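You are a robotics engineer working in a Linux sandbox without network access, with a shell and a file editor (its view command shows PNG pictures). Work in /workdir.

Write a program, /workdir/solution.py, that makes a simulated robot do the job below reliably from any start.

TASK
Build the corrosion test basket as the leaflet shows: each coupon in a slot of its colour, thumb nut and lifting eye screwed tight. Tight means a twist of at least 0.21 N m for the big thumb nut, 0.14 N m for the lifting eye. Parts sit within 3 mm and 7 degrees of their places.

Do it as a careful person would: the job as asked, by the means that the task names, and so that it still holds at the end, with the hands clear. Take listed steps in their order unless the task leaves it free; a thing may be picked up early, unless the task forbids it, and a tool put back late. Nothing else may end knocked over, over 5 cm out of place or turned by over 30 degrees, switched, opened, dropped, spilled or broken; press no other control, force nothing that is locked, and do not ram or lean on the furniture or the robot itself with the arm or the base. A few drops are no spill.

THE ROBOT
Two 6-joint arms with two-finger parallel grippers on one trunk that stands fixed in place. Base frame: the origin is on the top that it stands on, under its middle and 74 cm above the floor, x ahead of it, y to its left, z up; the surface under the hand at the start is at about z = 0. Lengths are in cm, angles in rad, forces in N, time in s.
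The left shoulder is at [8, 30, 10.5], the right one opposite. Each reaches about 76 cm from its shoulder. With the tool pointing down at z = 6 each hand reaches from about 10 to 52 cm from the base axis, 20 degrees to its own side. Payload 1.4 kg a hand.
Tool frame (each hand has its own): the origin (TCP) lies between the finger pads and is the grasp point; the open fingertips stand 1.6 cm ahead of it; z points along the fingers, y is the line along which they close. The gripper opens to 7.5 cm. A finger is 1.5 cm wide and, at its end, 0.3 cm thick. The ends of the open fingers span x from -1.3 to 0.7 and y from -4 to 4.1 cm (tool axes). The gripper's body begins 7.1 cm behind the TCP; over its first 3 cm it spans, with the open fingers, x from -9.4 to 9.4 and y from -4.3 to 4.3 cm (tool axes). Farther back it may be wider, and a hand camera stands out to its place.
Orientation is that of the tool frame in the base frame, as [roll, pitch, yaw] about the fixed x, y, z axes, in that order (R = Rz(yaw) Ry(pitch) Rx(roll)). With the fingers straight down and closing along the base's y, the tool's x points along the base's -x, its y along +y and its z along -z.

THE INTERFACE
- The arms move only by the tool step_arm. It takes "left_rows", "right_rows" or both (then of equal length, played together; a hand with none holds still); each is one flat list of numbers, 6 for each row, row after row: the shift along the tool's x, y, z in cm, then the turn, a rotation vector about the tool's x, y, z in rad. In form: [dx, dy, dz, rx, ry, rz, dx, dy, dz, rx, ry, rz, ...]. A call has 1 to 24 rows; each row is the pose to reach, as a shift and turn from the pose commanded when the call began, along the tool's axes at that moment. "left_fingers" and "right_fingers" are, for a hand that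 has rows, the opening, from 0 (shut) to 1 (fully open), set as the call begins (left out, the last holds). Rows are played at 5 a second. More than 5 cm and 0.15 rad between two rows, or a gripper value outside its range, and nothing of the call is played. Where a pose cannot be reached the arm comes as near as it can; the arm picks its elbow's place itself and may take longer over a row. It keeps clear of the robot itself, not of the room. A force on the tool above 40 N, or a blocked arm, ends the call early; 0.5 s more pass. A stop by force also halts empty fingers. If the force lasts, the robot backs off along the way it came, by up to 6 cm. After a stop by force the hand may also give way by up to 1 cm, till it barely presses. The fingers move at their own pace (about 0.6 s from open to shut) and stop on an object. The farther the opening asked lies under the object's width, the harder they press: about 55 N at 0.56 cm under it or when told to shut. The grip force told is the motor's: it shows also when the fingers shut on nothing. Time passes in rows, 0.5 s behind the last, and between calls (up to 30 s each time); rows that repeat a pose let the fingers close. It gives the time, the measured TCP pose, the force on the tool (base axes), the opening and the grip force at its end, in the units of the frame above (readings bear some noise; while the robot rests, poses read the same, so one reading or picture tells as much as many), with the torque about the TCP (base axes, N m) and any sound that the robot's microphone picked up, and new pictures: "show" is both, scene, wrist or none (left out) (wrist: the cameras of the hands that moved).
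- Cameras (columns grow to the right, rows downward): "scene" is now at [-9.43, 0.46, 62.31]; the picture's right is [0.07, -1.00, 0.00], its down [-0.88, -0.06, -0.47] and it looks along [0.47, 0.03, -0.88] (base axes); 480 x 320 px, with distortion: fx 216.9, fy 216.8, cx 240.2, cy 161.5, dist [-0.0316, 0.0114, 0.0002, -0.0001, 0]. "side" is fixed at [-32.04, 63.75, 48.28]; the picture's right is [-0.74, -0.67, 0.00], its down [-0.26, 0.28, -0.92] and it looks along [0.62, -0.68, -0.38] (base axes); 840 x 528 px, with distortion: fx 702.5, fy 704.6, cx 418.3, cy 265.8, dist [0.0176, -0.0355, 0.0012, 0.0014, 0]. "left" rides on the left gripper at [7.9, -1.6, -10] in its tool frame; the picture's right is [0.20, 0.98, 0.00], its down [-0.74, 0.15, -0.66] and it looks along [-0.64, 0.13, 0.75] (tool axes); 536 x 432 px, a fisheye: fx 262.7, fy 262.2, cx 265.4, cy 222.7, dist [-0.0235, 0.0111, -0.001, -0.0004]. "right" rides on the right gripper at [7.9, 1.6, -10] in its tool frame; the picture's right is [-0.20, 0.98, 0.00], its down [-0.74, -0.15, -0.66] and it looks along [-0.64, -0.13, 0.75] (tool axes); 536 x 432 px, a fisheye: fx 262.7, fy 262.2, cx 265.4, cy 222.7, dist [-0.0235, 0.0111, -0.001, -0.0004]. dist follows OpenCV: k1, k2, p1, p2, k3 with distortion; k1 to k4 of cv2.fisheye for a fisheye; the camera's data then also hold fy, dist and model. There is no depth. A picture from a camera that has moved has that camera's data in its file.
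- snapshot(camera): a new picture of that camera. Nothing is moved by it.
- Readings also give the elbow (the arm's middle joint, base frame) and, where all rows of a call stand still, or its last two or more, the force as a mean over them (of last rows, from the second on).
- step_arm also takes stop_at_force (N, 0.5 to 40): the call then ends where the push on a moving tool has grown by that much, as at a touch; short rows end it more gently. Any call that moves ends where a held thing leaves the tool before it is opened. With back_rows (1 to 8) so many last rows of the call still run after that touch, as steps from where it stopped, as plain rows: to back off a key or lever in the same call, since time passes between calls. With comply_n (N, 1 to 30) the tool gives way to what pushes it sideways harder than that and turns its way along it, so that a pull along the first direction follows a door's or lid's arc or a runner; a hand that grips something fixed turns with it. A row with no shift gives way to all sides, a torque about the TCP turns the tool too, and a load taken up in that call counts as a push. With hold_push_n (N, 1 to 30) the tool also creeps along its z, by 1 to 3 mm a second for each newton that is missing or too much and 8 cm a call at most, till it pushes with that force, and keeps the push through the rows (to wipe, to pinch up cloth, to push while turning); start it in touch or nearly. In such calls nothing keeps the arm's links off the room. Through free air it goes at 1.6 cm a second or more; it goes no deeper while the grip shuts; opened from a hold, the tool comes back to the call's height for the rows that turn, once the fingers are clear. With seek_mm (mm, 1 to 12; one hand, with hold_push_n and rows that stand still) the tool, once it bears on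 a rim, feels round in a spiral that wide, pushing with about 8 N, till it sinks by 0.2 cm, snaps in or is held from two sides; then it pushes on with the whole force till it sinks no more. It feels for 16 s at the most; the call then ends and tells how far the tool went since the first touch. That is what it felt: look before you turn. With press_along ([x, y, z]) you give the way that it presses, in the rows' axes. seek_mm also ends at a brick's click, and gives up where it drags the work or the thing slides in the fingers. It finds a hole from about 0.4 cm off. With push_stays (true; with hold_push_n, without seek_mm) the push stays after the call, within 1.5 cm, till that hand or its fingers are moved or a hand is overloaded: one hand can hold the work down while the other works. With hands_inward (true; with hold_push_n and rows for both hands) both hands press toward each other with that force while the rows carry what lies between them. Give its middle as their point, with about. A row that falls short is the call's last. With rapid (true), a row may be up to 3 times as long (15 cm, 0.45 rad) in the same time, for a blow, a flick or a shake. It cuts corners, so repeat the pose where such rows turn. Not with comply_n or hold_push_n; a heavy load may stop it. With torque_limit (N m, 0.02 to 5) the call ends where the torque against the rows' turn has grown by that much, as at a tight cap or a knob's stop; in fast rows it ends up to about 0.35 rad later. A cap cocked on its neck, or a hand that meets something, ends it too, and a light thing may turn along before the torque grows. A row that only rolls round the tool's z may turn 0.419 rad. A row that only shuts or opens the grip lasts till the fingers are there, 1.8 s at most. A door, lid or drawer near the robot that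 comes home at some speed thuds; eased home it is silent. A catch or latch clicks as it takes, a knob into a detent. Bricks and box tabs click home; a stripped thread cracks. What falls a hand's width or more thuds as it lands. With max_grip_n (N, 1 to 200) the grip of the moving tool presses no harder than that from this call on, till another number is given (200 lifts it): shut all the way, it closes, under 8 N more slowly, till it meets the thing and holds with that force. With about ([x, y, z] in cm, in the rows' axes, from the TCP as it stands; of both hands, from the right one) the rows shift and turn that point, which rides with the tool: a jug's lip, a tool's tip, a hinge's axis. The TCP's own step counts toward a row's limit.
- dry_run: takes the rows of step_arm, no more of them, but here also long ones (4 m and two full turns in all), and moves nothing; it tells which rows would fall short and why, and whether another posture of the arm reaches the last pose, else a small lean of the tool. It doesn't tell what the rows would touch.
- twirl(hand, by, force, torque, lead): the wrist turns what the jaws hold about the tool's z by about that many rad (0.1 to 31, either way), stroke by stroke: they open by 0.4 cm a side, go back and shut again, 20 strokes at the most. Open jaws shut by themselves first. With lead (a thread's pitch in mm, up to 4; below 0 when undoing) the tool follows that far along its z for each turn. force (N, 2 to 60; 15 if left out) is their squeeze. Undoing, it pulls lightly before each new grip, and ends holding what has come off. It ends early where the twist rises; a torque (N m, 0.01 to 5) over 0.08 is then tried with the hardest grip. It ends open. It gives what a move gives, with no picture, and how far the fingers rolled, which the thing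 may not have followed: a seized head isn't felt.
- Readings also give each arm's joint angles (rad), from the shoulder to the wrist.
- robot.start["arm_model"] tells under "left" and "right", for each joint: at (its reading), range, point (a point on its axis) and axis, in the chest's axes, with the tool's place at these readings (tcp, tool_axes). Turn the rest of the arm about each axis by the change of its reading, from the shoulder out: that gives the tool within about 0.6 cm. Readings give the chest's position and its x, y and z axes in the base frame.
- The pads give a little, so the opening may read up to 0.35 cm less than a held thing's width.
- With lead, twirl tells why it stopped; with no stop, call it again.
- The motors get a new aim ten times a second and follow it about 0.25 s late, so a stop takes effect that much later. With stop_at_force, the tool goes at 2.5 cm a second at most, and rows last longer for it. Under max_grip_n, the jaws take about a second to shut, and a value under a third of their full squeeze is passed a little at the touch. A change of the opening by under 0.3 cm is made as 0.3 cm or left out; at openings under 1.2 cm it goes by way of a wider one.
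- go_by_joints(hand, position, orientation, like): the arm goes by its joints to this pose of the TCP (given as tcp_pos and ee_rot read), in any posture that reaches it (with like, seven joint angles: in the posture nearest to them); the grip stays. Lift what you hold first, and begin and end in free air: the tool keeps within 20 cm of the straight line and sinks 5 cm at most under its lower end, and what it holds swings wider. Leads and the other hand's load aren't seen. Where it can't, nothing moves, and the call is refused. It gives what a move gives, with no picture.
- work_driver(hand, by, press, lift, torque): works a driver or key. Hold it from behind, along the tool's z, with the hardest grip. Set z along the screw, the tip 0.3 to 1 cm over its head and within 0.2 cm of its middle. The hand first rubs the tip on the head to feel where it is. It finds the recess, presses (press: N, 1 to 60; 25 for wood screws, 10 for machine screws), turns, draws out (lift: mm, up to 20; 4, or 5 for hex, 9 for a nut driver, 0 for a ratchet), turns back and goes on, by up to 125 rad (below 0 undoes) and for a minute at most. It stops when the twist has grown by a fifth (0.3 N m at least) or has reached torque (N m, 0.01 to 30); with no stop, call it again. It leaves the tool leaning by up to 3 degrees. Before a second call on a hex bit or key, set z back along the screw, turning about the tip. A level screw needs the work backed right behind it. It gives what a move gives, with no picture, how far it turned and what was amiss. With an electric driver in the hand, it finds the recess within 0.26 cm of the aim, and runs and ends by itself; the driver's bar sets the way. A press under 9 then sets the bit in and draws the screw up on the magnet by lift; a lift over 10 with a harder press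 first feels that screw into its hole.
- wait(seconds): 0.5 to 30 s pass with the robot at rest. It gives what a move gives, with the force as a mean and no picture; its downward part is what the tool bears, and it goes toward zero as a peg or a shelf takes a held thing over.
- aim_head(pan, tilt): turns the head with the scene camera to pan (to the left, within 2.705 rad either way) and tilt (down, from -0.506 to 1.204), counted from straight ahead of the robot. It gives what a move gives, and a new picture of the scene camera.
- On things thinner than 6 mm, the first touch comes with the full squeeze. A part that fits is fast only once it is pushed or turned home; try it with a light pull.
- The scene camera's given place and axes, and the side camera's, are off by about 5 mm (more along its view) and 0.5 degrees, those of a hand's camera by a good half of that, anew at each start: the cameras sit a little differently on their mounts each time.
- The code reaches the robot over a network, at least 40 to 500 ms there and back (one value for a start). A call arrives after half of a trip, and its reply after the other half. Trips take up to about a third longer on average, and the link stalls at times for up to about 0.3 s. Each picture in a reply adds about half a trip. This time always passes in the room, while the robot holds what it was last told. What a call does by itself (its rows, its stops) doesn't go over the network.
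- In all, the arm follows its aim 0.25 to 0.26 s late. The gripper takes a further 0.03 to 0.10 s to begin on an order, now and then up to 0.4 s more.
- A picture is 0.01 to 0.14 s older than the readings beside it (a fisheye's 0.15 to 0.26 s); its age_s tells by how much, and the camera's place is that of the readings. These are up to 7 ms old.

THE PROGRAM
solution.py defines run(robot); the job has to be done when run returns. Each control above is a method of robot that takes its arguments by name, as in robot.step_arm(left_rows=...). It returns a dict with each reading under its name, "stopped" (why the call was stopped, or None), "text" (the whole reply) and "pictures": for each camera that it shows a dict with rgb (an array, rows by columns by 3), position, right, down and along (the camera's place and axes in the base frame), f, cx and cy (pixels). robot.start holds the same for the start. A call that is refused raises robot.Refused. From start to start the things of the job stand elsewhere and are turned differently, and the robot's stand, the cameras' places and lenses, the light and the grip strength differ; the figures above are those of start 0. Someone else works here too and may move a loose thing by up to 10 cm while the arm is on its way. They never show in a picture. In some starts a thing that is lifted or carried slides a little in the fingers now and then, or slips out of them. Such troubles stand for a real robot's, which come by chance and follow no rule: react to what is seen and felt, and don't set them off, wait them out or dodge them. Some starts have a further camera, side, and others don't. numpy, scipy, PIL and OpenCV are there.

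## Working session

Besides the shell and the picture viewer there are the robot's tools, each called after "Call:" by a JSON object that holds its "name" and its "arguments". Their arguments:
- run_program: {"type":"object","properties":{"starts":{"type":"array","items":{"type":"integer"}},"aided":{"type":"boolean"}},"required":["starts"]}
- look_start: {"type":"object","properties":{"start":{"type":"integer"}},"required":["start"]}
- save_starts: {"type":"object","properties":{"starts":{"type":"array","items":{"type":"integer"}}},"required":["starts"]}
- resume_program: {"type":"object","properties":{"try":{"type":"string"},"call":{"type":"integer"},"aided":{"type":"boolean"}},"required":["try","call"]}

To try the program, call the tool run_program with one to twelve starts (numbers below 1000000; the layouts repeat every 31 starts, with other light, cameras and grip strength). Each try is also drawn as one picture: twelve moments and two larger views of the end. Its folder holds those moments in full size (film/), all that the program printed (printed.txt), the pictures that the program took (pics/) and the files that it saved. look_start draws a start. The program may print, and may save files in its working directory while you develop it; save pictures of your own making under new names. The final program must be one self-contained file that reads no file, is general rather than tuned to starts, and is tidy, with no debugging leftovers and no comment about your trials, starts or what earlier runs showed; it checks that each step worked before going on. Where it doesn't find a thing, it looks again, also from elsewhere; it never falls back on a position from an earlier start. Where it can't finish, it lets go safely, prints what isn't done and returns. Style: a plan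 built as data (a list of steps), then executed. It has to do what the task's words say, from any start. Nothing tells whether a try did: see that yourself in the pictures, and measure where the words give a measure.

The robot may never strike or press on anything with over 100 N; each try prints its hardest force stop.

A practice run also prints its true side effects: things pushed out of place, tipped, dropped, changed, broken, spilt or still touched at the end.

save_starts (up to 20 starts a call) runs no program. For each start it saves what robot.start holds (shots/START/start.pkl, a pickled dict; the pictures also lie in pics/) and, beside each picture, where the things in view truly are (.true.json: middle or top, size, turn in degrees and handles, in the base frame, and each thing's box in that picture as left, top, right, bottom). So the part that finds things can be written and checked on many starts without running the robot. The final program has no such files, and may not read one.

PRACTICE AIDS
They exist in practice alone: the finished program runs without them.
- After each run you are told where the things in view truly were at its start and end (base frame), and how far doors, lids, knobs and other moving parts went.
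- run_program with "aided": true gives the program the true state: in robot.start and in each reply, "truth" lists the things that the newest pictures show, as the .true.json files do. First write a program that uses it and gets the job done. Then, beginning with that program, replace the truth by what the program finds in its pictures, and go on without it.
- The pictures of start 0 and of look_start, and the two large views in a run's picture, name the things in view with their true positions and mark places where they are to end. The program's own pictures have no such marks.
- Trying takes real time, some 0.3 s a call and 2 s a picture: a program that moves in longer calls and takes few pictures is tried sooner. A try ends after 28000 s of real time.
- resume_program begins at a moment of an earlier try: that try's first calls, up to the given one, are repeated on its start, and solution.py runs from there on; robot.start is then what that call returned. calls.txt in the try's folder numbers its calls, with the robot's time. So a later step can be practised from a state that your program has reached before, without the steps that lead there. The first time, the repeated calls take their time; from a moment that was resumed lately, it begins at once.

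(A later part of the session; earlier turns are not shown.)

View /workdir/scratch/a.png

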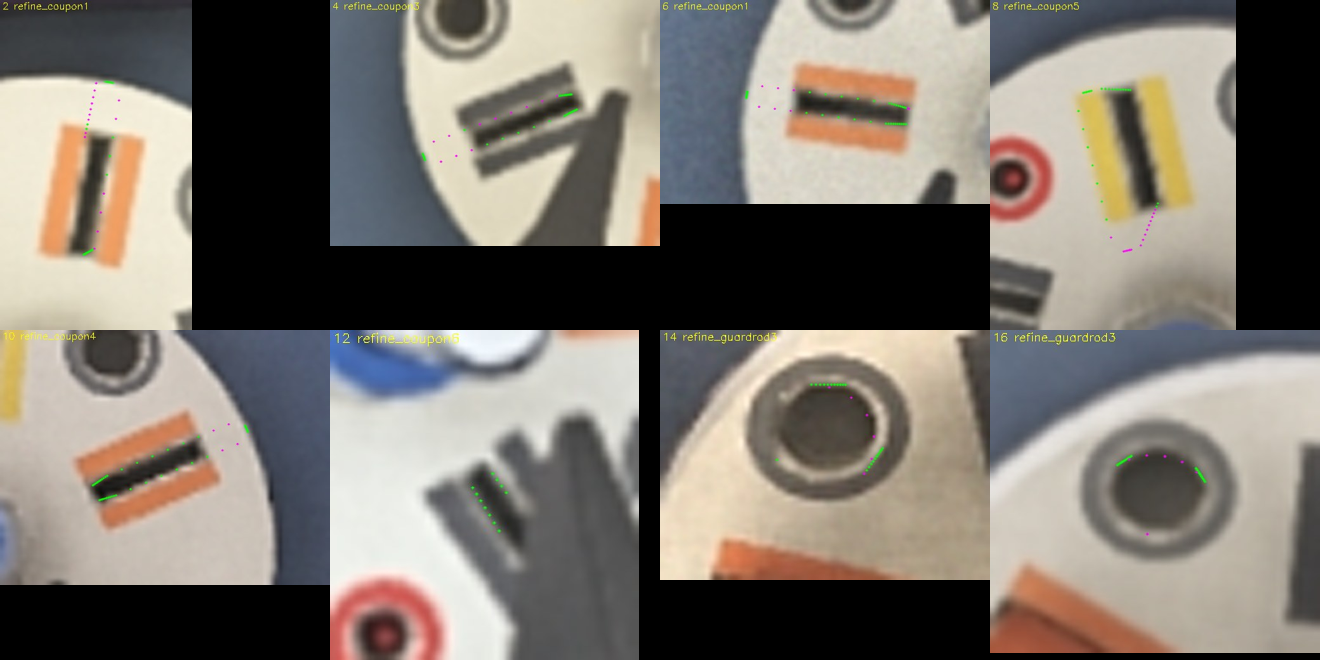

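```bash
cd /workdir && wc -l src/* && cat src/i_sight.py
```

```text
    90 src/a_geom.py
    83 src/b_kin.py
   162 src/c_vision.py
    65 src/d_fit.py
   285 src/e1_parts.py
   128 src/e2_survey.py
    81 src/e3_fallen.py
   221 src/f_arm.py
   192 src/g_bench.py
   342 src/h_plan.py
   221 src/i_sight.py
   458 src/j_skills.py
    45 src/k_job.py
  2373 total


# ---------------------------------------------------------------- seeing

OUTLOOKS = [("right", 45, -14), ("right", 24, -12), ("left", 22, -15), ("left", 24, 12), ("left", 45, 14),
            ("right", 22, 15)]
# How far a part may be shifted in its seat, and by how many degrees it may lean there.
PLAY_IN = {"rack": (0.4, 8), "carrier": (0.1, 4)}


class Eyes:
    """Finds things in the pictures and keeps the bench's notes up to date."""

    def __init__(self, bench):
        self.bench = bench

    def survey(self, arm=None):
        """The colours in a new picture of the head's camera, or of an open hand's."""
        survey = Survey(arm.look() if arm else View(self.bench.robot.snapshot(camera="scene")["pictures"]["scene"]))
        survey.explain(BASES + [UPPER_ARMS[side] for side, other in self.bench.arms.items() if other.parked])
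        if arm:
            for way in (1, -1):
                outline = [(x, way * y, z) for y in (3.4, 6.2) for x, z in ((1, 2), (-1, 2), (1, -7), (-10, -7))]
                survey.cover(apply(arm.pose, outline))
            survey.colours[int(0.6 * len(survey.colours)):] = Survey.NAMES.index("known")
        return survey

    def outlooks(self):
        """Surveys of the bench: from the head, then from the hands where they are empty."""
        bench = self.bench
        for arm in bench.arms.values():
            bench.park(arm)
        bench.robot.aim_head(pan=0.0, tilt=1.1)
        yield self.survey()
        for side, x, y in OUTLOOKS:
            arm = bench.arms[side]
            if not bench.borne_by(arm):
                bench.go(arm, tool((x, y, 0), heading(side, (x, y)), 0.55) @ at(0, 0, -23), Arm.OPEN)
                yield self.survey(arm)

    def single_out(self, survey, thing, margin):
        """Leaves out of a survey what might be taken for this small part."""
        for other in self.bench.things.values():
            if other is not thing and COLOURS[other.kind]:
                survey.explain(other.blocks(), margin, COLOURS[thing.kind] - COLOURS[other.kind])
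        survey.ignore_wide(thing.middle, 4.8)
        return survey

    def screens(self, arm, but):
        """The solids that may hide something from the arm's camera."""
        others = [thing for thing in self.bench.things.values() if thing not in but]
        return [solid_at(arm.pose, solid) for solid in hand_solids(arm.gap)] \
            + [solid for thing in others for solid in thing.solids(thing.pose)]

    @staticmethod
    def model(frame, shown, members=()):
        """The edges of the shown things in the axes of frame; each of the members may hide them."""
        poses = {thing: inv(frame) @ thing.pose for thing in [*shown, *members]}
        solids = {thing: thing.solids(poses[thing]) for thing in members}

        def edges(eye):
            rows = []
            for thing in shown:
                own = placed(poses[thing], thing.edges(apply(inv(poses[thing]), eye)))
                others = [solid for other in members if other is not thing for solid in solids[other]]
                rows.append(own[~hidden(eye, own[:, :3] + 0.12 * UP, others, 0.08)])
            return np.concatenate(rows)
        return edges

    def find_mount(self, arm, view):
        """Finds the camera's place on the hand from the outline of the open fingers."""
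        calibration, edges = self.bench.calibration, finger_edges(arm.gap)
        predict = lambda state: inv(arm.mount @ calibration.mount_error(arm.side, state))
        spread, reaches = [0.3] * 3 + [0.004] * 3, (9, 7, 5, 3, 2, 1.5, 1.5)
        found = fit(view, lambda eye: edges, view.pose @ predict(None), spread, (), reaches)
        noise = np.diag(np.square([0.02, 0.01, 0.03, 0.003, 0.003, 0.003]))
        return found.share > 0.7 and calibration.update(predict, calibration.slots[arm.side][9:15],
                                                        inv(view.pose) @ found.pose, found.information, noise)

    def spread(self, arm, T=None, landmark=None):
        """How far something at T, or a landmark, may seem to lie off, by what the calibration does not know."""
        calibration = self.bench.calibration
        slots = np.r_[calibration.slots[arm.side], calibration.slots.get(landmark, ())].astype(int)
        predict = lambda state: inv(arm.camera(state)) @ (calibration.landmark(landmark, state) if landmark else T)
        J = calibration.jacobian(predict, slots)
        return np.sqrt(np.diag(J @ calibration.covariance @ J.T + 4 * calibration.PLAY))

    def sight(self, arm, view, thing, in_passing=False):
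        """Fits a landmark with what it bears, and lets the calibration learn from it."""
        calibration, name, family = self.bench.calibration, thing.name, self.bench.family(thing)
        shown = [member for member in family if name == "rack" or member.kind in Calibration.LANDMARKS]
        model, screens = self.model(thing.pose, shown, family), self.screens(arm, family)
        spread = self.spread(arm, landmark=name)
        heights = np.array([0, -1, 1, -2, 2]) * max(spread[2], 0.2)
        guesses, span = [calibration.landmark(name) @ at(0, 0, z) for z in heights], max(2.5 * spread[:2].max(), 0.8)
        if in_passing and (span > 2.5 or len(visible_edges(view, model, guesses[0], screens)) < 60):
            return False
        loose, step = np.maximum(spread, [0.5, 0.5, 0.25, 0, 0, 0.05]), max(0.12, span / 18)
        reaches = (3, 2, 1.5, 1.5) if spread[3:].max() < 0.012 else (8, 6, 5, 4, 3, 2, 1.5, 1.5)
        if not thing.sighted and name == "rack":
            guesses = [guess @ at(0, 0, 0, yaw * DEG + half)
                       for guess in guesses for yaw in (-4, 0, 4) for half in (0, PI)]
        elif not thing.sighted:
            def round_edges(eye):
                edges = model(eye)
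                return edges[np.abs(np.linalg.norm(edges[:, :2], axis=1) - 3.5) > 2.05]
            turn = 55 if len(family) > 1 else 180
            guess = search(view, round_edges, guesses, span, step, screens)
            rough = fit(view, round_edges, guess, loose, screens, reaches)
            guesses, span = [rough.pose @ at(0, 0, 0, yaw) for yaw in np.arange(-turn, turn, 2.5) * DEG], 0.0
        found = fit(view, model, search(view, model, guesses, span, step, screens), loose, screens, reaches)
        yaw_known = thing.sighted or found.information[5, 5] >= 1e4
        if found.share < (0.75 if in_passing else 0.6) or found.count < 25 or not yaw_known:
            return False
        seen = inv(view.pose) @ found.pose
        learn = lambda: calibration.update(lambda state: inv(arm.camera(state)) @ calibration.landmark(name, state),
                                           np.r_[calibration.slots[arm.side], calibration.slots[name]],
                                           seen, found.information / (4 if in_passing else 1), calibration.PLAY)
        if not (thing.sighted and learn()):
            if in_passing:
                return False
            calibration.put(name, found.pose, (2.0, 2.0, 0.3))
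            level = abs(found.pose[2, 3]) < 1.0 and tilt_of(found.pose) < 2.5 * DEG
            if not (learn() or level and found.share > 0.8):
                return False
        for landmark in self.bench.borne_by(None):
            if landmark.name in Calibration.LANDMARKS:
                landmark.local = calibration.landmark(landmark.name)
        view.pose = arm.camera()
        if not in_passing:
            thing.local, thing.sighted = view.pose @ seen, True
        return True

    def look(self, arm, but):
        """A picture of the arm's camera; the calibration learns from the landmarks that it shows besides this thing."""
        view = arm.look()
        for thing in self.bench.borne_by(None):
            if thing.name in Calibration.LANDMARKS and thing.sighted and thing is not but.root \
                    and norm(thing.middle - view.pose[:3, 3]) < 38:
                self.sight(arm, view, thing, in_passing=True)
        return view

    def spot(self, arm, view, thing):
        """Fits a small part on the bench; a guard rod that lies, both ways round."""
        frame, screens, lying = thing.pose @ inv(thing.posture), self.screens(arm, [thing]), thing.lying
        frame, options = at(*frame[:2, 3], 0, yaw_of(frame)), []
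        spread = [1, 1, self.spread(arm, frame)[2], 0.005, 0.005, 0.2 if lying else 0.01]
        any_way = thing.kind == "eye" and not thing.sighted
        yaws = np.arange(0, 360, 12) if any_way else (0, -3, 3, -6, 6) if lying else (0,)
        guesses, two_ways = [frame @ at(0, 0, 0, yaw * DEG) for yaw in yaws], lying and thing.kind == "guard"
        edges = LYING_EDGES.get(thing.kind, thing.edges) if lying else thing.edges
        for posture in [thing.posture, thing.posture @ end_for_end(thing.shape[-1][-1])][:1 + two_ways]:
            model = lambda eye: placed(posture, edges(apply(inv(posture), eye)))
            guess = search(view, model, guesses, 2.0 if thing.sighted else 3.5, 0.15, screens)
            options.append((fit(view, model, guess, spread, screens), posture))
        found, posture = max(options, key=lambda option: option[0].count)
        if found.share < (0.4 if thing.kind in LYING_EDGES else 0.55) or found.count < 15:
            return False
        thing.local, thing.posture, thing.sighted = at(*found.pose[:3, 3], yaw_of(found.pose)) @ posture, posture, True
        return True

    def variants(self, frame, thing):
        """The thing's edges as they are lit on the bench, and, less to be trusted, against any background."""
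        lit = self.model(frame, [thing])
        return (lit, 0.0), (lambda eye: np.maximum(lit(eye), [-np.inf] * 9 + [1]), 0.1)

    def refine(self, arm, view, thing):
        """Whether a part is seen where it is to sit on another."""
        screens, spread = self.screens(arm, [thing]), [0.08, 0.08, 0.1, 0.02, 0.02, 0.05]
        yaws, least = (np.array([0, 15, -15, 30, 45]) * DEG, 0.35) if thing.kind == "eye" else ((0.0,), 0.48)
        for yaw in yaws:
            for model, doubt in self.variants(thing.pose, thing):
                guess = thing.pose @ at(0, 0, 0, yaw)
                if thing.bearer.kind in PLAY_IN:
                    span, most = PLAY_IN[thing.bearer.kind]
                    leaning = [guess @ pose(rotvec=(tilt * DEG, 0, 0)) for tilt in range(-most, most + 1, 2)]
                    guess = search(view, model, leaning, span, 0.1, screens)
                found = fit(view, model, guess, spread, screens, (3, 2, 1.5, 1.5))
                if found.share - doubt > least and found.count >= 8:
                    return True
        return False

    def in_hand(self, arm, view, thing):
        """Fits a held part, which may have slid or swivelled between the fingers."""
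        frame, screens = arm.pose @ pose(PAD), self.screens(arm, [thing])
        swivelled, options = [frame @ pose(rotvec=(0, angle * DEG, 0)) for angle in range(-15, 16, 3)], []
        sunk = [moved(frame, -depth * UP) for depth in np.arange(-0.2, 1.45, 0.05)]
        for model, handicap in self.variants(frame, thing):
            slid = search(view, model, swivelled, 0.9, 0.1, screens, frame[:3, [0, 2]].T)
            for guess, doubt in ((frame, 0.0), (search(view, model, sunk, 0.0, 1.0, screens), 0.05), (slid, 0.22)):
                found = fit(view, model, guess, [0.15, 0.05, 0.08, 0.01, 0.025, 0.015], screens, (4, 3, 2, 1.5, 1.5))
                options.append((found.share * (found.count >= 8) - doubt - handicap, found.pose))
        share, T = max(options, key=lambda option: option[0])
        if share > 0.4:
            thing.local = inv(arm.pose) @ T @ inv(frame) @ thing.pose
        return share > 0.4

    def see(self, arm, view, thing):
        """Fits a thing wherever it is noted to be; False if it is not there."""
        if thing.bearer is arm:
            return self.in_hand(arm, view, thing)
        if thing.bearer is not None:
            return self.see(arm, view, thing.root) and self.refine(arm, view, thing)
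        return self.sight(arm, view, thing) if thing.name in Calibration.LANDMARKS else self.spot(arm, view, thing)

    def tints(self, arm, view, thing):
        """Redness and greenness of the carrier's six slot marks or the rack's six coupons; NaN for one not seen."""
        if thing.kind == "carrier":
            marks = [(x, y, 1.82) for x in np.linspace(2.9, 4.3, 5) for y in (-0.56, 0.56)]
            patches = [(thing, apply(thing.pose @ at(0, 0, 0, i * PI / 3), marks)) for i in range(6)]
        else:
            face = [(x, 0, z) for x in (-0.5, 0, 0.5) for z in np.linspace(3.5, 6.5, 5)]
            patches = [(part, apply(part.pose, face)) for part in self.bench.borne_by(thing) if part.kind == "coupon"]
        tints = np.full((6, 2), np.nan)
        for i, (part, points) in enumerate(patches):
            uv = view.project(points)
            clear = view.inside(uv) & ~hidden(view.pose[:3, 3], points, self.screens(arm, [part]), 0.1)
            if clear.sum() >= 3:
                red, green, blue = np.log(np.maximum(np.median(view.sample(uv[clear]), 0), 0) + 4)
                tints[i] = red - blue, green - blue
        return tints
```

```bash
cd /workdir && cat src/j_skills.py
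```

```text
# ---------------------------------------------------------------- handling the parts

# Places to try around a seat. They reach farther along x, the way in which a part can slide between the fingers.
PECKS = [AXIS] * 2 + sorted((polar(0.1 * np.sqrt(i), 2.4 * i) for i in range(2, 90)),
                            key=lambda place: np.hypot(place[0], 2 * place[1]))[:30]
PITCH, RACK_DEPTH = 0.125, 1.4
ATTEMPTS = 10
WIGGLES = np.array([0, 2, -2, 4, -4, 6, -6, 9, -9]) * DEG


class Builder:
    """Carries out the steps of the plan."""

    def __init__(self, robot, plan):
        self.bench, self.plan = Bench(robot), plan
        self.eyes, self.planner = Eyes(self.bench), Planner(self.bench)
        self.things, self.arms = self.bench.things, list(self.bench.arms.values())
        self.backdrop = None

    # ------------------------------------------------------------ finding things

    def calibrate(self, step):
        """Finds how the cameras sit on the hands, and takes the arms out of the head's view."""
        for arm in self.arms:
            if not arm.parked:
                if not self.eyes.find_mount(arm, arm.look()):
                    self.eyes.find_mount(arm, arm.look())
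                arm.follow(np.linspace(arm.joints, PARKED * [0, 1, 1, 1, 1, 1], 6)[1:])
                self.bench.park(arm)

    def find(self, step):
        """Finds everything, has a close look at it, and numbers the coupons like the slots of their colours."""
        self.survey([name for name in LOOKS if name not in self.things or not self.things[name].sighted])
        small = sorted(("sleeve", "nut", "eye"), key=lambda name: -self.things[name].middle[1])
        left = [name for name in small if self.things[name].middle[1] > 0]
        orders = {}
        for name in ["keeper", "carrier", "foot", *left, "rack", *small[len(left):]]:
            arm, view = self.locate(self.things[name])
            self.note_clutter()
            if name in ("carrier", "rack"):
                orders[name] = self.sort_by_metal(arm, view, self.things[name])
        coupons = [thing for thing in self.things.values() if thing.kind == "coupon"]
        for slot, seat in zip(orders["carrier"], [coupons[i].local for i in orders["rack"]]):
            coupons[slot].local = seat
        for arm in sorted(self.arms, key=lambda arm: arm.parked):
            self.acquaint(arm)

    def acquaint(self, arm):
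        """Has an arm look at the foot and the rack, if its calibration leaves their places open."""
        for name in ("foot", "rack"):
            if self.eyes.spread(arm, landmark=name)[:2].max() > 0.9:
                self.look_at(self.things[name], [arm])

    def note_clutter(self):
        """Takes for clutter whatever the head saw at first and no thing accounts for."""
        self.backdrop.explain(BASES + [row for thing in self.things.values() for row in thing.blocks()])
        self.bench.clutter = self.backdrop.clutter()

    def sort_by_metal(self, arm, view, thing):
        """The numbers of the two copper, the two brass and the two steel slots or coupons."""
        tints = self.eyes.tints(arm, view, thing)
        for arm, T in self.planner.viewpoints(thing, self.arms)[1:5] + [(None, None)]:
            redness, greenness = tints.T
            by_redness = np.argsort(-redness)
            order = sorted(by_redness[:4], key=lambda i: greenness[i] - redness[i]) + list(by_redness[4:])
            distinct = -np.diff(redness[by_redness])[3] > 0.25 and np.diff((greenness - redness)[order])[1] > 0.08
            if distinct and np.isfinite(tints).all():
                return [int(i) for pair in np.reshape(order, (3, 2)) for i in sorted(pair)]
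            if arm:
                self.bench.go(arm, T)
                view = self.eyes.look(arm, thing)
                if self.eyes.see(arm, view, thing):
                    fresh = self.eyes.tints(arm, view, thing)
                    tints = np.where(np.isnan(fresh), tints, fresh)
        raise Trouble(f"cannot tell the colours on the {thing.name}")

    def survey(self, names, doubted=()):
        """Finds these things roughly by their colours, less readily at the doubted places."""
        missing, best = list(names), {name: (0.2, None) for name in names}
        for number, survey in enumerate(self.eyes.outlooks()):
            known = [thing for thing in self.things.values() if thing.root.name not in missing]
            survey.explain([row for thing in known for row in thing.blocks()])
            for name in list(missing):
                discs = [part for part in self.bench.family(self.things[name]) if part.kind in ("carrier", "keeper")] \
                    if name == "foot" and name in self.things else []
                for T, likeness in survey.candidates(name, max([part.middle[2] for part in discs], default=None)):
                    likeness *= 0.5 ** sum(norm(T[:2, 3] - place) < 2.5 for place in doubted)
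                    if likeness > best[name][0]:
                        best[name] = likeness, T @ at(0, 0, 0, yaw_of(self.things[name].pose) if discs else 0)
                if best[name][1] is not None:
                    thing = self.bench.add(name, at_rest(name, best[name][1])[0])
                    survey.explain([row for member in self.bench.family(thing) for row in member.blocks()])
                if best[name][0] > 0.5:
                    missing.remove(name)
            if number == 0 and len(names) == len(LOOKS):
                self.backdrop = Survey(survey.view)
                self.note_clutter()
            if not missing:
                break
        lost = [name for name in names if best[name][1] is None]
        if lost:
            raise Trouble("cannot find the " + ", ".join(lost))

    def look_at(self, thing, arms, tries=2):
        """Looks at a thing from above, and from elsewhere if it is not seen. Returns the arm and its view, or None."""
        for arm, T in self.planner.viewpoints(thing, arms)[:tries]:
            self.bench.go(arm, T, None if self.bench.borne_by(arm) else Arm.OPEN)
            view = self.eyes.look(arm, thing)
            if self.eyes.see(arm, view, thing):
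                return arm, view
            if self.eyes.survey().is_bare(thing.middle):
                break
        return None

    def locate(self, thing):
        """Has a close look at a thing on the bench, and searches for it if it is not where it was."""
        doubted = []
        for attempt in range(5):
            if attempt and thing.kind in RESTS:
                return self.hunt(thing)
            if attempt:
                self.survey([thing.name], doubted[1:])
            seen = self.look_at(thing, self.arms)
            if seen:
                return seen
            doubted.append(thing.middle[:2])
        raise Trouble(f"cannot make out the {thing.name}")

    def seek(self, arm, thing):
        """Locates what an arm's camera has missed. If the other camera sees it unmoved, the arm calibrates again."""
        before = thing.middle
        if self.locate(thing)[0] is not arm and norm(thing.middle - before) < 1.0:
            self.bench.calibration.doubt(arm.side)
            self.acquaint(arm)

    def inspect(self, thing, xy):
        """Looks at a place from two sides. Returns an arm and its view if the small part is there, however it lies."""
        flat = np.array([row for row in self.bench.obstacles(but=[thing]) if max(row[3:5]) > 5 and 0.5 < row[6] < 4])
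        tops = [0.0, *flat[distances(np.r_[xy, 1.0], flat) < 4, 6]]
        self.bench.add(thing.name, at_rest(thing.kind, at(*xy, max(tops)))[0])
        surveys = []
        for arm, T in self.planner.viewpoints(thing, self.arms)[:2]:
            self.bench.go(arm, T, Arm.OPEN)
            surveys.append(self.eyes.single_out(self.eyes.survey(arm), thing, 0.25))
        T, match = Silhouettes(thing.kind, surveys).find(xy, tops, 4.0) if surveys else (None, 0.0)
        if match < 0.3:
            return None
        self.bench.add(thing.name, T)
        view = surveys[-1].view
        return (arm, view) if self.eyes.see(arm, view, thing) else self.look_at(thing, self.arms)

    def hunt(self, thing):
        """Searches the bench for a small part, by the patches of its colours. If that is in vain, its note stays."""
        noted, last, tried = (thing.local, thing.bearer, thing.posture), thing.middle, []
        for number, survey in enumerate(self.eyes.outlooks()):
            self.eyes.single_out(survey, thing, 0.5)
            places = patches(survey, thing.kind, last, None if number else self.backdrop)[:2 if number else 3]
            for xy in places + [last[:2]]:
                if all(norm(xy - other) > 3 for other in tried):
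                    tried.append(xy)
                    seen = self.inspect(thing, xy)
                    if seen:
                        return seen
                    thing.local, thing.bearer, thing.posture = noted
        raise Trouble(f"cannot find the {thing.name}")

    def review(self):
        """Finds again whatever has left its place on the bench."""
        scene = self.eyes.survey()
        gone = [thing for thing in self.bench.borne_by(None) if scene.is_bare(thing.middle)]
        large = [thing.name for thing in gone if thing.kind not in RESTS]
        if large:
            self.survey(large)
        for thing in gone:
            self.locate(thing)

    # ------------------------------------------------------------ taking and leaving

    def pick(self, thing, grip):
        """Takes hold of a thing and lifts it, unless it turns out to be elsewhere."""
        arm, handle, planned = grip.arm, grip.handle, thing.pose
        arm.handle, rise = handle, 3.0 if thing.lying else handle.hover
        target = inv(grip.bearer.pose) @ grip.goal if grip.bearer else grip.goal
        self.bench.go(arm, moved(planned @ grip.hold, rise * UP), handle.width + 1.8)
        if not self.eyes.see(arm, self.eyes.look(arm, thing), thing.root):
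            self.seek(arm, thing.root)
            return
        change = twist(inv(planned) @ thing.pose)
        if norm(change[:3]) > 1.2 or norm(change[3:]) > 0.2:
            return
        T = thing.pose @ grip.hold
        if not arm.aim_known:
            arm.settle(moved(T, rise * UP), PAD, 1.0)
        arm.straight(moved(T, handle.press * UP), moved(T, rise * UP), pace=0.8)
        arm.settle(moved(T, handle.press * UP), PAD, 0.15)
        if handle.press:
            arm.straight(moved(T, -handle.press * UP), moved(T, handle.press * UP), pace=0.3)
        arm.fingers(0, handle.squeeze, 5)
        thing.origin = thing.local if thing.bearer else thing.grounded, thing.bearer
        thing.target = target, grip.bearer
        off = twist(inv(arm.pose) @ thing.pose @ grip.hold) * [1, 0, 1, 0, 1, 0]
        thing.local, thing.bearer, arm.load = pose(off[:3], off[3:]) @ inv(grip.hold), arm, handle.weight
        if not handle.fits(arm.gap):
            raise Trouble(f"the fingers missed the {thing.name}")
        arm.straight(moved(arm.pose, 3.0 * UP), pace=0.7)

    def check_hold(self, thing):
        """Makes sure that the hand still has the thing, and sees how. Returns the picture."""
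        arm = thing.bearer
        view = arm.look()
        if not arm.handle.fits(arm.gap):
            raise Trouble(f"the {thing.name} has slipped out of the fingers")
        self.eyes.see(arm, view, thing)
        return view

    def let_go(self, thing):
        """Opens the fingers where the thing rests at its target, and backs away."""
        arm, handle, T = thing.bearer, thing.bearer.handle, thing.bearer.pose
        arm.load = 0.0
        arm.play([arm.command_for(arm.joints)[0]] * 2)
        arm.fingers(handle.width + 0.9, rows=2)
        thing.local, thing.bearer = thing.target
        self.bench.withdraw(arm, T, handle.hover)

    def put_down(self, thing):
        """Leaves a held thing at its target, which is a seat in the rack or a place on the bench."""
        arm, (goal, bearer) = thing.bearer, thing.target
        if bearer:
            self.insert(thing, RACK_DEPTH)
            self.let_go(thing)
            return
        self.bench.go(arm, moved(goal, 3.0 * UP) @ inv(thing.local))
        self.check_hold(thing)
        T = goal @ inv(thing.local)
        arm.straight(moved(T, -0.25 * UP), moved(T, 3.0 * UP), pace=0.5)
        self.let_go(thing)
        self.locate(self.bench.add(thing.name, goal))

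    def fetch(self, step):
        """Takes the step's part in a grip that suits its place, after putting it down more handily if need be."""
        thing, base = self.things[step.part], self.things[step.on]
        for _ in range(8):
            if thing.held and thing.target[1] is base:
                T = self.planner.as_held(thing, base.pose @ step.seat, step.depth + 0.8)
                if T is not None:
                    thing.target = inv(base.pose) @ T, base
                    return
                thing.target = thing.origin
            if thing.held:
                self.put_down(thing)
            self.review()
            grip = self.planner.choose(thing, Goal(base.pose @ step.seat, base, step.depth + 0.8))
            if not grip.merit:
                self.locate(thing.root)
                raise Trouble(f"no grip suits the {thing.name}")
            self.pick(thing, grip)
        raise Trouble(f"cannot get hold of the {thing.name}")

    # ------------------------------------------------------------ putting together

    def take_aim(self, thing, depth, first):
        """Sees the held part and its place in one picture, and brings it over that place.

        first tells with which of the three best viewpoints to begin."""
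        arm, (seat, base) = thing.bearer, thing.target
        before, poses = base.pose, self.planner.aiming_poses(arm, thing, base.pose @ seat @ at(0, 0, depth))[:3]
        for T in poses[first:] + poses[:first]:
            self.bench.go(arm, T)
            if self.eyes.see(arm, self.check_hold(thing), base.root):
                break
        else:
            if not self.look_at(base.root, [arm]):
                self.seek(arm, base.root)
        if norm((base.pose - before)[:3, 3]) > 2.0:
            raise Trouble(f"the {base.name} has been moved")
        self.bench.approach(arm, base.pose @ seat @ at(0, 0, depth + 1.0) @ inv(thing.local))

    def push_to(self, arm, thing, seat, height, pace):
        """Lowers the held part along the upright of its seat; returns by how much it stays above that height."""
        start, end = (seat @ at(0, 0, z) @ inv(thing.local) for z in (thing.height_over(seat), height))
        arm.straight(end, start, pace)
        return thing.height_over(seat) - height

    def enter(self, arm, thing, seat, height):
        """Holds the part just above the height at which it meets its guide, and tries whether it goes in.

        A hand that is held level gives way too easily to push the part down a chamfer, so it rubs it in."""
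        T = seat @ at(0, 0, height + 0.35) @ inv(thing.local)
        arm.straight(T, pace=1.0)
        arm.settle(T, thing.local[:3, 3], 0.1)
        deep, least = (1.4, 0.62) if height > 3 else (1.0, 0.38)
        if self.push_to(arm, thing, seat, height - deep, 0.25) > deep - least and T[2, 2] > -0.7:
            arm.rub(moved(T, -(deep + 0.35) * UP))
        return thing.height_over(seat) < height - least

    def push_home(self, arm, thing, seat):
        """Whether the held part goes all the way down into its seat."""
        return self.push_to(arm, thing, seat, -0.45, 0.5) < 1.1

    def insert(self, thing, depth, catch=0.0):
        """Lowers the held part into its place; where it does not go in at once, tries a little to each side.

        A part that meets the rim too early or too late has slid in the fingers."""
        arm, (seat, base), slid = thing.bearer, thing.target, False
        for attempt, peck in enumerate(PECKS):
            if attempt in (0, 1, 6, 14, 22) or slid:
                self.take_aim(thing, depth, attempt // 6)
            goal = moved(base.pose @ seat, apply(at(0, 0, 0, closing_yaw(arm.pose)), peck))
            entered = self.enter(arm, thing, goal, depth)
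            if entered and depth > 3:
                return self.slide_down(arm, thing, goal, depth, catch)
            if entered and self.push_home(arm, thing, goal):
                return
            early = thing.height_over(goal) - depth
            slid = entered or 0.25 < early < 0.9
            if slid:
                thing.local = inv(arm.pose) @ moved(thing.pose, -early * UP)
            self.push_to(arm, thing, goal, depth + 0.8, 0.6)
        raise Trouble(f"the {thing.name} does not go into its place")

    def slide_down(self, arm, thing, seat, depth, catch):
        """Takes the held part down the rod. One that binds well down the rod slides home when the fingers ease."""
        for height in np.arange(depth - 3.5, catch + 0.9, -2.5):
            short = self.push_to(arm, thing, seat, height, 0.8)
            if short > 1.0 and not catch and height + short < depth - 2.5:
                return
            if short > 1.0:
                raise Trouble(f"the {thing.name} sticks on the rod")
        if catch:
            seat = next((seat @ at(0, 0, 0, yaw) for yaw in WIGGLES
                         if self.enter(arm, thing, seat @ at(0, 0, 0, yaw), catch)), seat)
        if not self.push_home(arm, thing, seat) and catch:
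            raise Trouble(f"the {thing.name} does not go home")

    def confirm(self, arm, thing):
        """Makes sure that the thing is in its place; every other time that it is not seen there, searches for it."""
        if not (self.eyes.see(arm, arm.look(), thing) or self.look_at(thing, [arm], 3)):
            thing.mishaps += 1
            if thing.kind in RESTS and thing.mishaps % 2 == 0:
                self.hunt(thing)
            raise Trouble(f"the {thing.name} is not seen in its place")

    def fit(self, step):
        """Puts a part in its place."""
        thing = self.things[step.part]
        if thing.bearer is not self.things[step.on]:
            self.fetch(step)
            self.insert(thing, step.depth, step.catch)
            self.let_go(thing)
        self.confirm(min(self.arms, key=lambda arm: arm.parked), thing)

    def sweep(self, arm, frame, hold, start, end):
        """Takes the tool round the upright of frame, from one angle to another."""
        angles = np.linspace(start, end, int(abs(end - start) / 0.3) + 2)[1:]
        arm.follow([arm.solve(frame @ at(0, 0, 0, angle) @ hold) for angle in angles], rapid=True)

    def screw(self, step):
        """Screws the part down in half turns, with smaller steps as the twist rises, until it is well past tight."""
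        thing, base = self.things[step.part], self.things[step.on]
        grip = self.planner.stroke(thing, base.pose @ step.seat)
        if not grip.merit:
            raise Trouble(f"no hand can turn the {thing.name}")
        arm, hold, facing = grip.arm, grip.hold, closing_yaw(grip.hold)
        arm.handle = grip.handle
        angle = wrap(yaw_of(inv(step.seat) @ thing.local) - facing, PI) if thing.kind == "eye" else PI / 2
        self.bench.go(arm, base.pose @ step.seat @ at(0, 0, 0, angle) @ hold, STROKE_GAP)
        if not self.eyes.see(arm, arm.look(), base):
            self.seek(arm, base)
            raise Trouble(f"the {base.name} is not where it was")
        frame, torque, strained = base.pose @ step.seat, step.torque, 0.0
        arm.settle(frame @ at(0, 0, 0, angle) @ hold, PAD)
        for _ in range(int(2 * step.depth / PITCH) + 8):
            arm.fingers(0, 60, 3)
            while angle > 1e-6 - PI / 2:
                turn = min(PI / 6 if torque < 0.5 * step.torque else 0.14, angle + PI / 2)
                self.sweep(arm, frame, hold, angle, angle - turn)
                angle, torque = angle - turn, arm.twisting()
                thing.local = at(*thing.local[:3, 3], yaw_of(step.seat) + facing + angle)
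                strained = (strained + turn) * (torque > 1.2 * step.torque)
                if strained > 0.2 and (torque > step.torque + 0.15 or strained > 1.0):
                    arm.fingers(STROKE_GAP, rows=2)
                    thing.local[:3, 3] = step.seat[:3, 3]
                    self.bench.withdraw(arm, arm.pose, 3.0)
                    base.sighted = False  # The twist may have turned it on the bench.
                    return self.confirm(arm, thing)
            arm.fingers(STROKE_GAP, rows=2)
            self.sweep(arm, frame, hold, angle, PI / 2)
            angle = PI / 2
        raise Trouble(f"the {thing.name} does not get tight")

    def stand(self, step):
        """Stands the foot where the hands can work on it, after making room for it if need be."""
        foot, rest = self.things[step.part], self.plan[self.plan.index(step) + 1:]
        for attempt in range(8):
            thing = self.bench.held()
            if thing:
                self.put_down(thing)
            if thing is foot:
                return
            self.review()
            grip, cost = self.planner.station(rest)
            in_the_way = self.planner.clearing(rest) if cost > 20 and attempt < 4 else None
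            if not in_the_way and not grip:
                return
            self.pick(*in_the_way or (foot, grip))
        raise Trouble("cannot get hold of the foot")

    # ------------------------------------------------------------ carrying out a step

    def recover(self, step):
        """Gets the hands clear after a mishap, and finds out what has become of the part that was held."""
        thing, arm = self.bench.held(), min(self.arms, key=lambda arm: arm.parked)
        places = [(local, bearer, bearer.pose @ local if bearer else local)
                  for local, bearer in ((thing.target, thing.origin) if thing else ())]
        under = [place for place in places if norm((place[2] - thing.pose)[:2, 3]) < 3.0]
        if thing and arm.handle.fits(arm.gap):
            rise = places[0][2][2, 3] + step.depth + 1.0 - thing.pose[2, 3]
            if under and rise > 0:
                arm.straight(moved(arm.pose, rise * UP), pace=0.8)
            return
        if thing:
            fallen, arm.load = at_rest(thing.kind, at(*thing.middle[:2], 0, yaw_of(thing.pose)))[0], 0.0
            thing.local, thing.bearer = under[0][:2] if under else (fallen, None)
            thing.mishaps += 1
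            if thing.bearer is None:
                self.bench.add(thing.name, thing.local)
        if arm.handle and not arm.parked:
            arm.fingers(max(arm.gap, arm.handle.width + 1.2))
            self.bench.withdraw(arm, arm.pose, arm.handle.hover)
        if thing and thing.kind in RESTS:
            if not (under and (thing.bearer is None or thing.mishaps % 2) and self.look_at(thing, [arm])):
                self.hunt(thing)
        elif thing and not (under and self.look_at(thing, [arm])):
            self.locate(self.bench.add(thing.name, fallen))

    def perform(self, step):
        """Carries out a step, and tries again after a mishap."""
        for attempt in range(ATTEMPTS):
            try:
                if attempt:
                    self.recover(step)
                return getattr(self, step.action)(step)
            except Trouble:
                if attempt == ATTEMPTS - 1:
                    raise

    def finish(self, step):
        """Puts back whatever is still held, and takes both hands away."""
        thing = self.bench.held()
        if thing:
            thing.target = thing.origin
            self.put_down(thing)
        for arm in self.arms:
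            self.bench.park(arm)
```

```bash
cd /workdir && cat src/k_job.py; cat dev/t11.py; cat dev/t12.py; cat dev/off.py
```

```text
# ---------------------------------------------------------------- the plan

class Step:
    """One thing to do. seat is the part's place on the part that it goes on.

    It meets its guide at depth above the seat, and a pin or the rods' tips at catch above it."""

    def __init__(self, action, part, on=None, seat=None, depth=0.0, catch=0.0, torque=None):
        self.action, self.part, self.on, self.seat = action, part, on, seat
        self.depth, self.catch, self.torque = depth, catch, torque


PLAN = [
    Step("calibrate", "cameras"),
    Step("find", "parts"),
    Step("stand", "foot"),
    Step("fit", "carrier", "foot", at(0, 0, 1.5), depth=13.3, catch=1.5),
    Step("fit", "sleeve", "foot", at(0, 0, 5.1), depth=9.7),
    *[Step("fit", f"coupon {i + 1}", "carrier", at(*polar(SLOT_RADIUS, i * PI / 3, 0.4), i * PI / 3), depth=1.4)
      for i in range(6)],
    *[Step("fit", f"guard rod {i + 1}", "carrier", at(*polar(HOLE_RADIUS, angle, 0.4)), depth=1.4)
      for i, angle in enumerate(HOLE_ANGLES)],
    Step("fit", "keeper", "foot", at(0, 0, 9.1), depth=5.7, catch=0.9),
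    Step("fit", "washer", "foot", at(0, 0, 11.5), depth=3.3),
    Step("fit", "nut", "foot", at(0, 0, 12.85), depth=1.95),
    Step("screw", "nut", "foot", at(0, 0, 12.0), depth=0.85, torque=0.21),
    Step("fit", "eye", "foot", at(0, 0, 14.1), depth=0.7),
    Step("screw", "eye", "foot", at(0, 0, 13.6), depth=0.5, torque=0.14),
]
CLEAR_HANDS = Step("finish", "hands")


def run(robot):
    builder, to_do = Builder(robot, PLAN), list(PLAN)
    try:
        while to_do:
            builder.perform(to_do[0])
            del to_do[0]
        print("The basket is built, with the thumb nut and the lifting eye tight.")
    except Exception as trouble:  # Whatever it is, the hands still have to let go.
        print(f"Stopped: {trouble}. Not done: " + ", ".join(f"{step.action} {step.part}" for step in to_do) + ".")
    try:
        builder.perform(CLEAR_HANDS)
    except Trouble as trouble:
        print(f"The hands are not clear: {trouble}.")
# shares of refine on filled and on empty seats
import sys
exec(open('/workdir/dev/off.py').read().split("if __name__")[0])
Dev.logf=open(os.devnull,'w'); fit=_fit
import re,pickle
def best(eyes,arm,view,thing):
    screens, spread = eyes.screens(arm, [thing]), [0.08, 0.08, 0.1, 0.02, 0.02, 0.05]; out=[]
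    for yaw in (np.array([0, 15, -15, 30, 45]) * DEG if thing.kind == "eye" else (0.0,)):
        for model, doubt in eyes.variants(thing.pose, thing):
            guess = thing.pose @ at(0, 0, 0, yaw)
            if thing.bearer.kind in PLAY_IN:
                span, most = PLAY_IN[thing.bearer.kind]
                leaning = [guess @ pose(rotvec=(tilt * DEG, 0, 0)) for tilt in range(-most, most + 1, 2)]
                guess = search(view, model, leaning, span, 0.1, screens)
            found = fit(view, model, guess, spread, screens, (3, 2, 1.5, 1.5))
            out.append((found.share-doubt if found.count>=8 else 0,found.count))
    return max(out)
R=[]
for d in sorted(glob.glob(f'/workdir/runs/{sys.argv[1]}_start*')):
    run=d.split('/')[-1]; L=open(d+'/log.txt',errors='ignore').read()
    have=sorted(int(os.path.basename(p)[:-4]) for p in glob.glob(d+'/sees/*.pkl')); done=set()
    for n,name in re.findall(r'fit(\d+) refine_(\S+)',L):
        k=max(h for h in have if h<=int(n))
        if k in done: continue
        done.add(k); eyes,arm,view,thing=case(run,k)
        if thing.root.name!='foot' or not eyes.see(arm,view,thing.root): continue
        if not (run=='040_start175' and thing.name=='coupon 6'): R.append((run,k,thing.name,thing.kind,True,*best(eyes,arm,view,thing)))
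        T=eyes.bench.things
        steps=[s for s in PLAN if s.action=='fit' and T[s.part].root.name!='foot']
        for s in [s for s in steps if s is steps[0] or T[s.part].kind in('coupon','guard')]:
            p=T[s.part]; old=p.local,p.bearer; p.local,p.bearer=s.seat,T[s.on]
            R.append((run,k,p.name,p.kind,False,*best(eyes,arm,view,p))); p.local,p.bearer=old
pickle.dump(R,open(f'/workdir/scratch/refine_{sys.argv[1]}.pkl','wb'))
import sys
exec(open('/workdir/dev/off.py').read().split("if __name__")[0])
Dev.logf=open(os.devnull,'w')
import shutil; shutil.rmtree('fits',ignore_errors=True)
ids=[]
for a in sys.argv[1:]:
    run,k,name=a.split(':'); name=('coupon ' if name[0]=='c' else 'guard rod ')+name[1]
    eyes,arm,view,thing=case('0'+run[:2]+'_start'+run[2:],k); eyes.see(arm,view,thing.root)
    s=next(s for s in PLAN if s.part==name); T=eyes.bench.things; p=T[name]; p.local,p.bearer=s.seat,T[s.on]
    print(a,eyes.refine(arm,view,p)); ids.append(Dev.n)
ims=[Image.open(f'fits/{i:03d}.jpg') for i in ids]; ims=[im.resize((int(im.width*330/max(im.size)),int(im.height*330/max(im.size)))) for im in ims]
W=Image.new('RGB',(1320,330*((len(ims)+3)//4)))
for i,im in enumerate(ims): W.paste(im,(330*(i%4),330*(i//4)))
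W.save('/workdir/scratch/a.png')
# offline replay of saved sightings: exec this, then see_case(run, n)
import sys,glob,os
os.environ['OFFLINE']='1'
exec(''.join(open(f).read() for f in sorted(glob.glob('/workdir/src/*.py'))+['/workdir/dev/harness.py','/workdir/dev/trace.py']))
os.makedirs('/workdir/runs/000_off',exist_ok=True); os.chdir('/workdir/runs/000_off'); Dev.logf=sys.stdout
def rundir(r): return sorted(glob.glob(f'/workdir/runs/*{r}'))[-1]
def case(r,n):
    eyes,arm,view,thing,Dev.truth=load_state(f'{rundir(r)}/sees/{n}.pkl',None)
    for t in eyes.bench.things.values(): t.edges,t.shape=KINDS[t.kind]
    for a in eyes.bench.arms.values(): a.__dict__.setdefault('shunned',[])
    return eyes,arm,view,thing
def state(r,n):
    b=load_state(f'{rundir(r)}/states/{n}.pkl',None)
    for t in b.things.values(): t.edges,t.shape=KINDS[t.kind]
    return b
if __name__=='__main__' and len(sys.argv)>2 and sys.argv[0].endswith('off.py'):
    for n in sys.argv[2:]:
        eyes,arm,view,thing=case(sys.argv[1],n); eyes.see(arm,view,thing)
```

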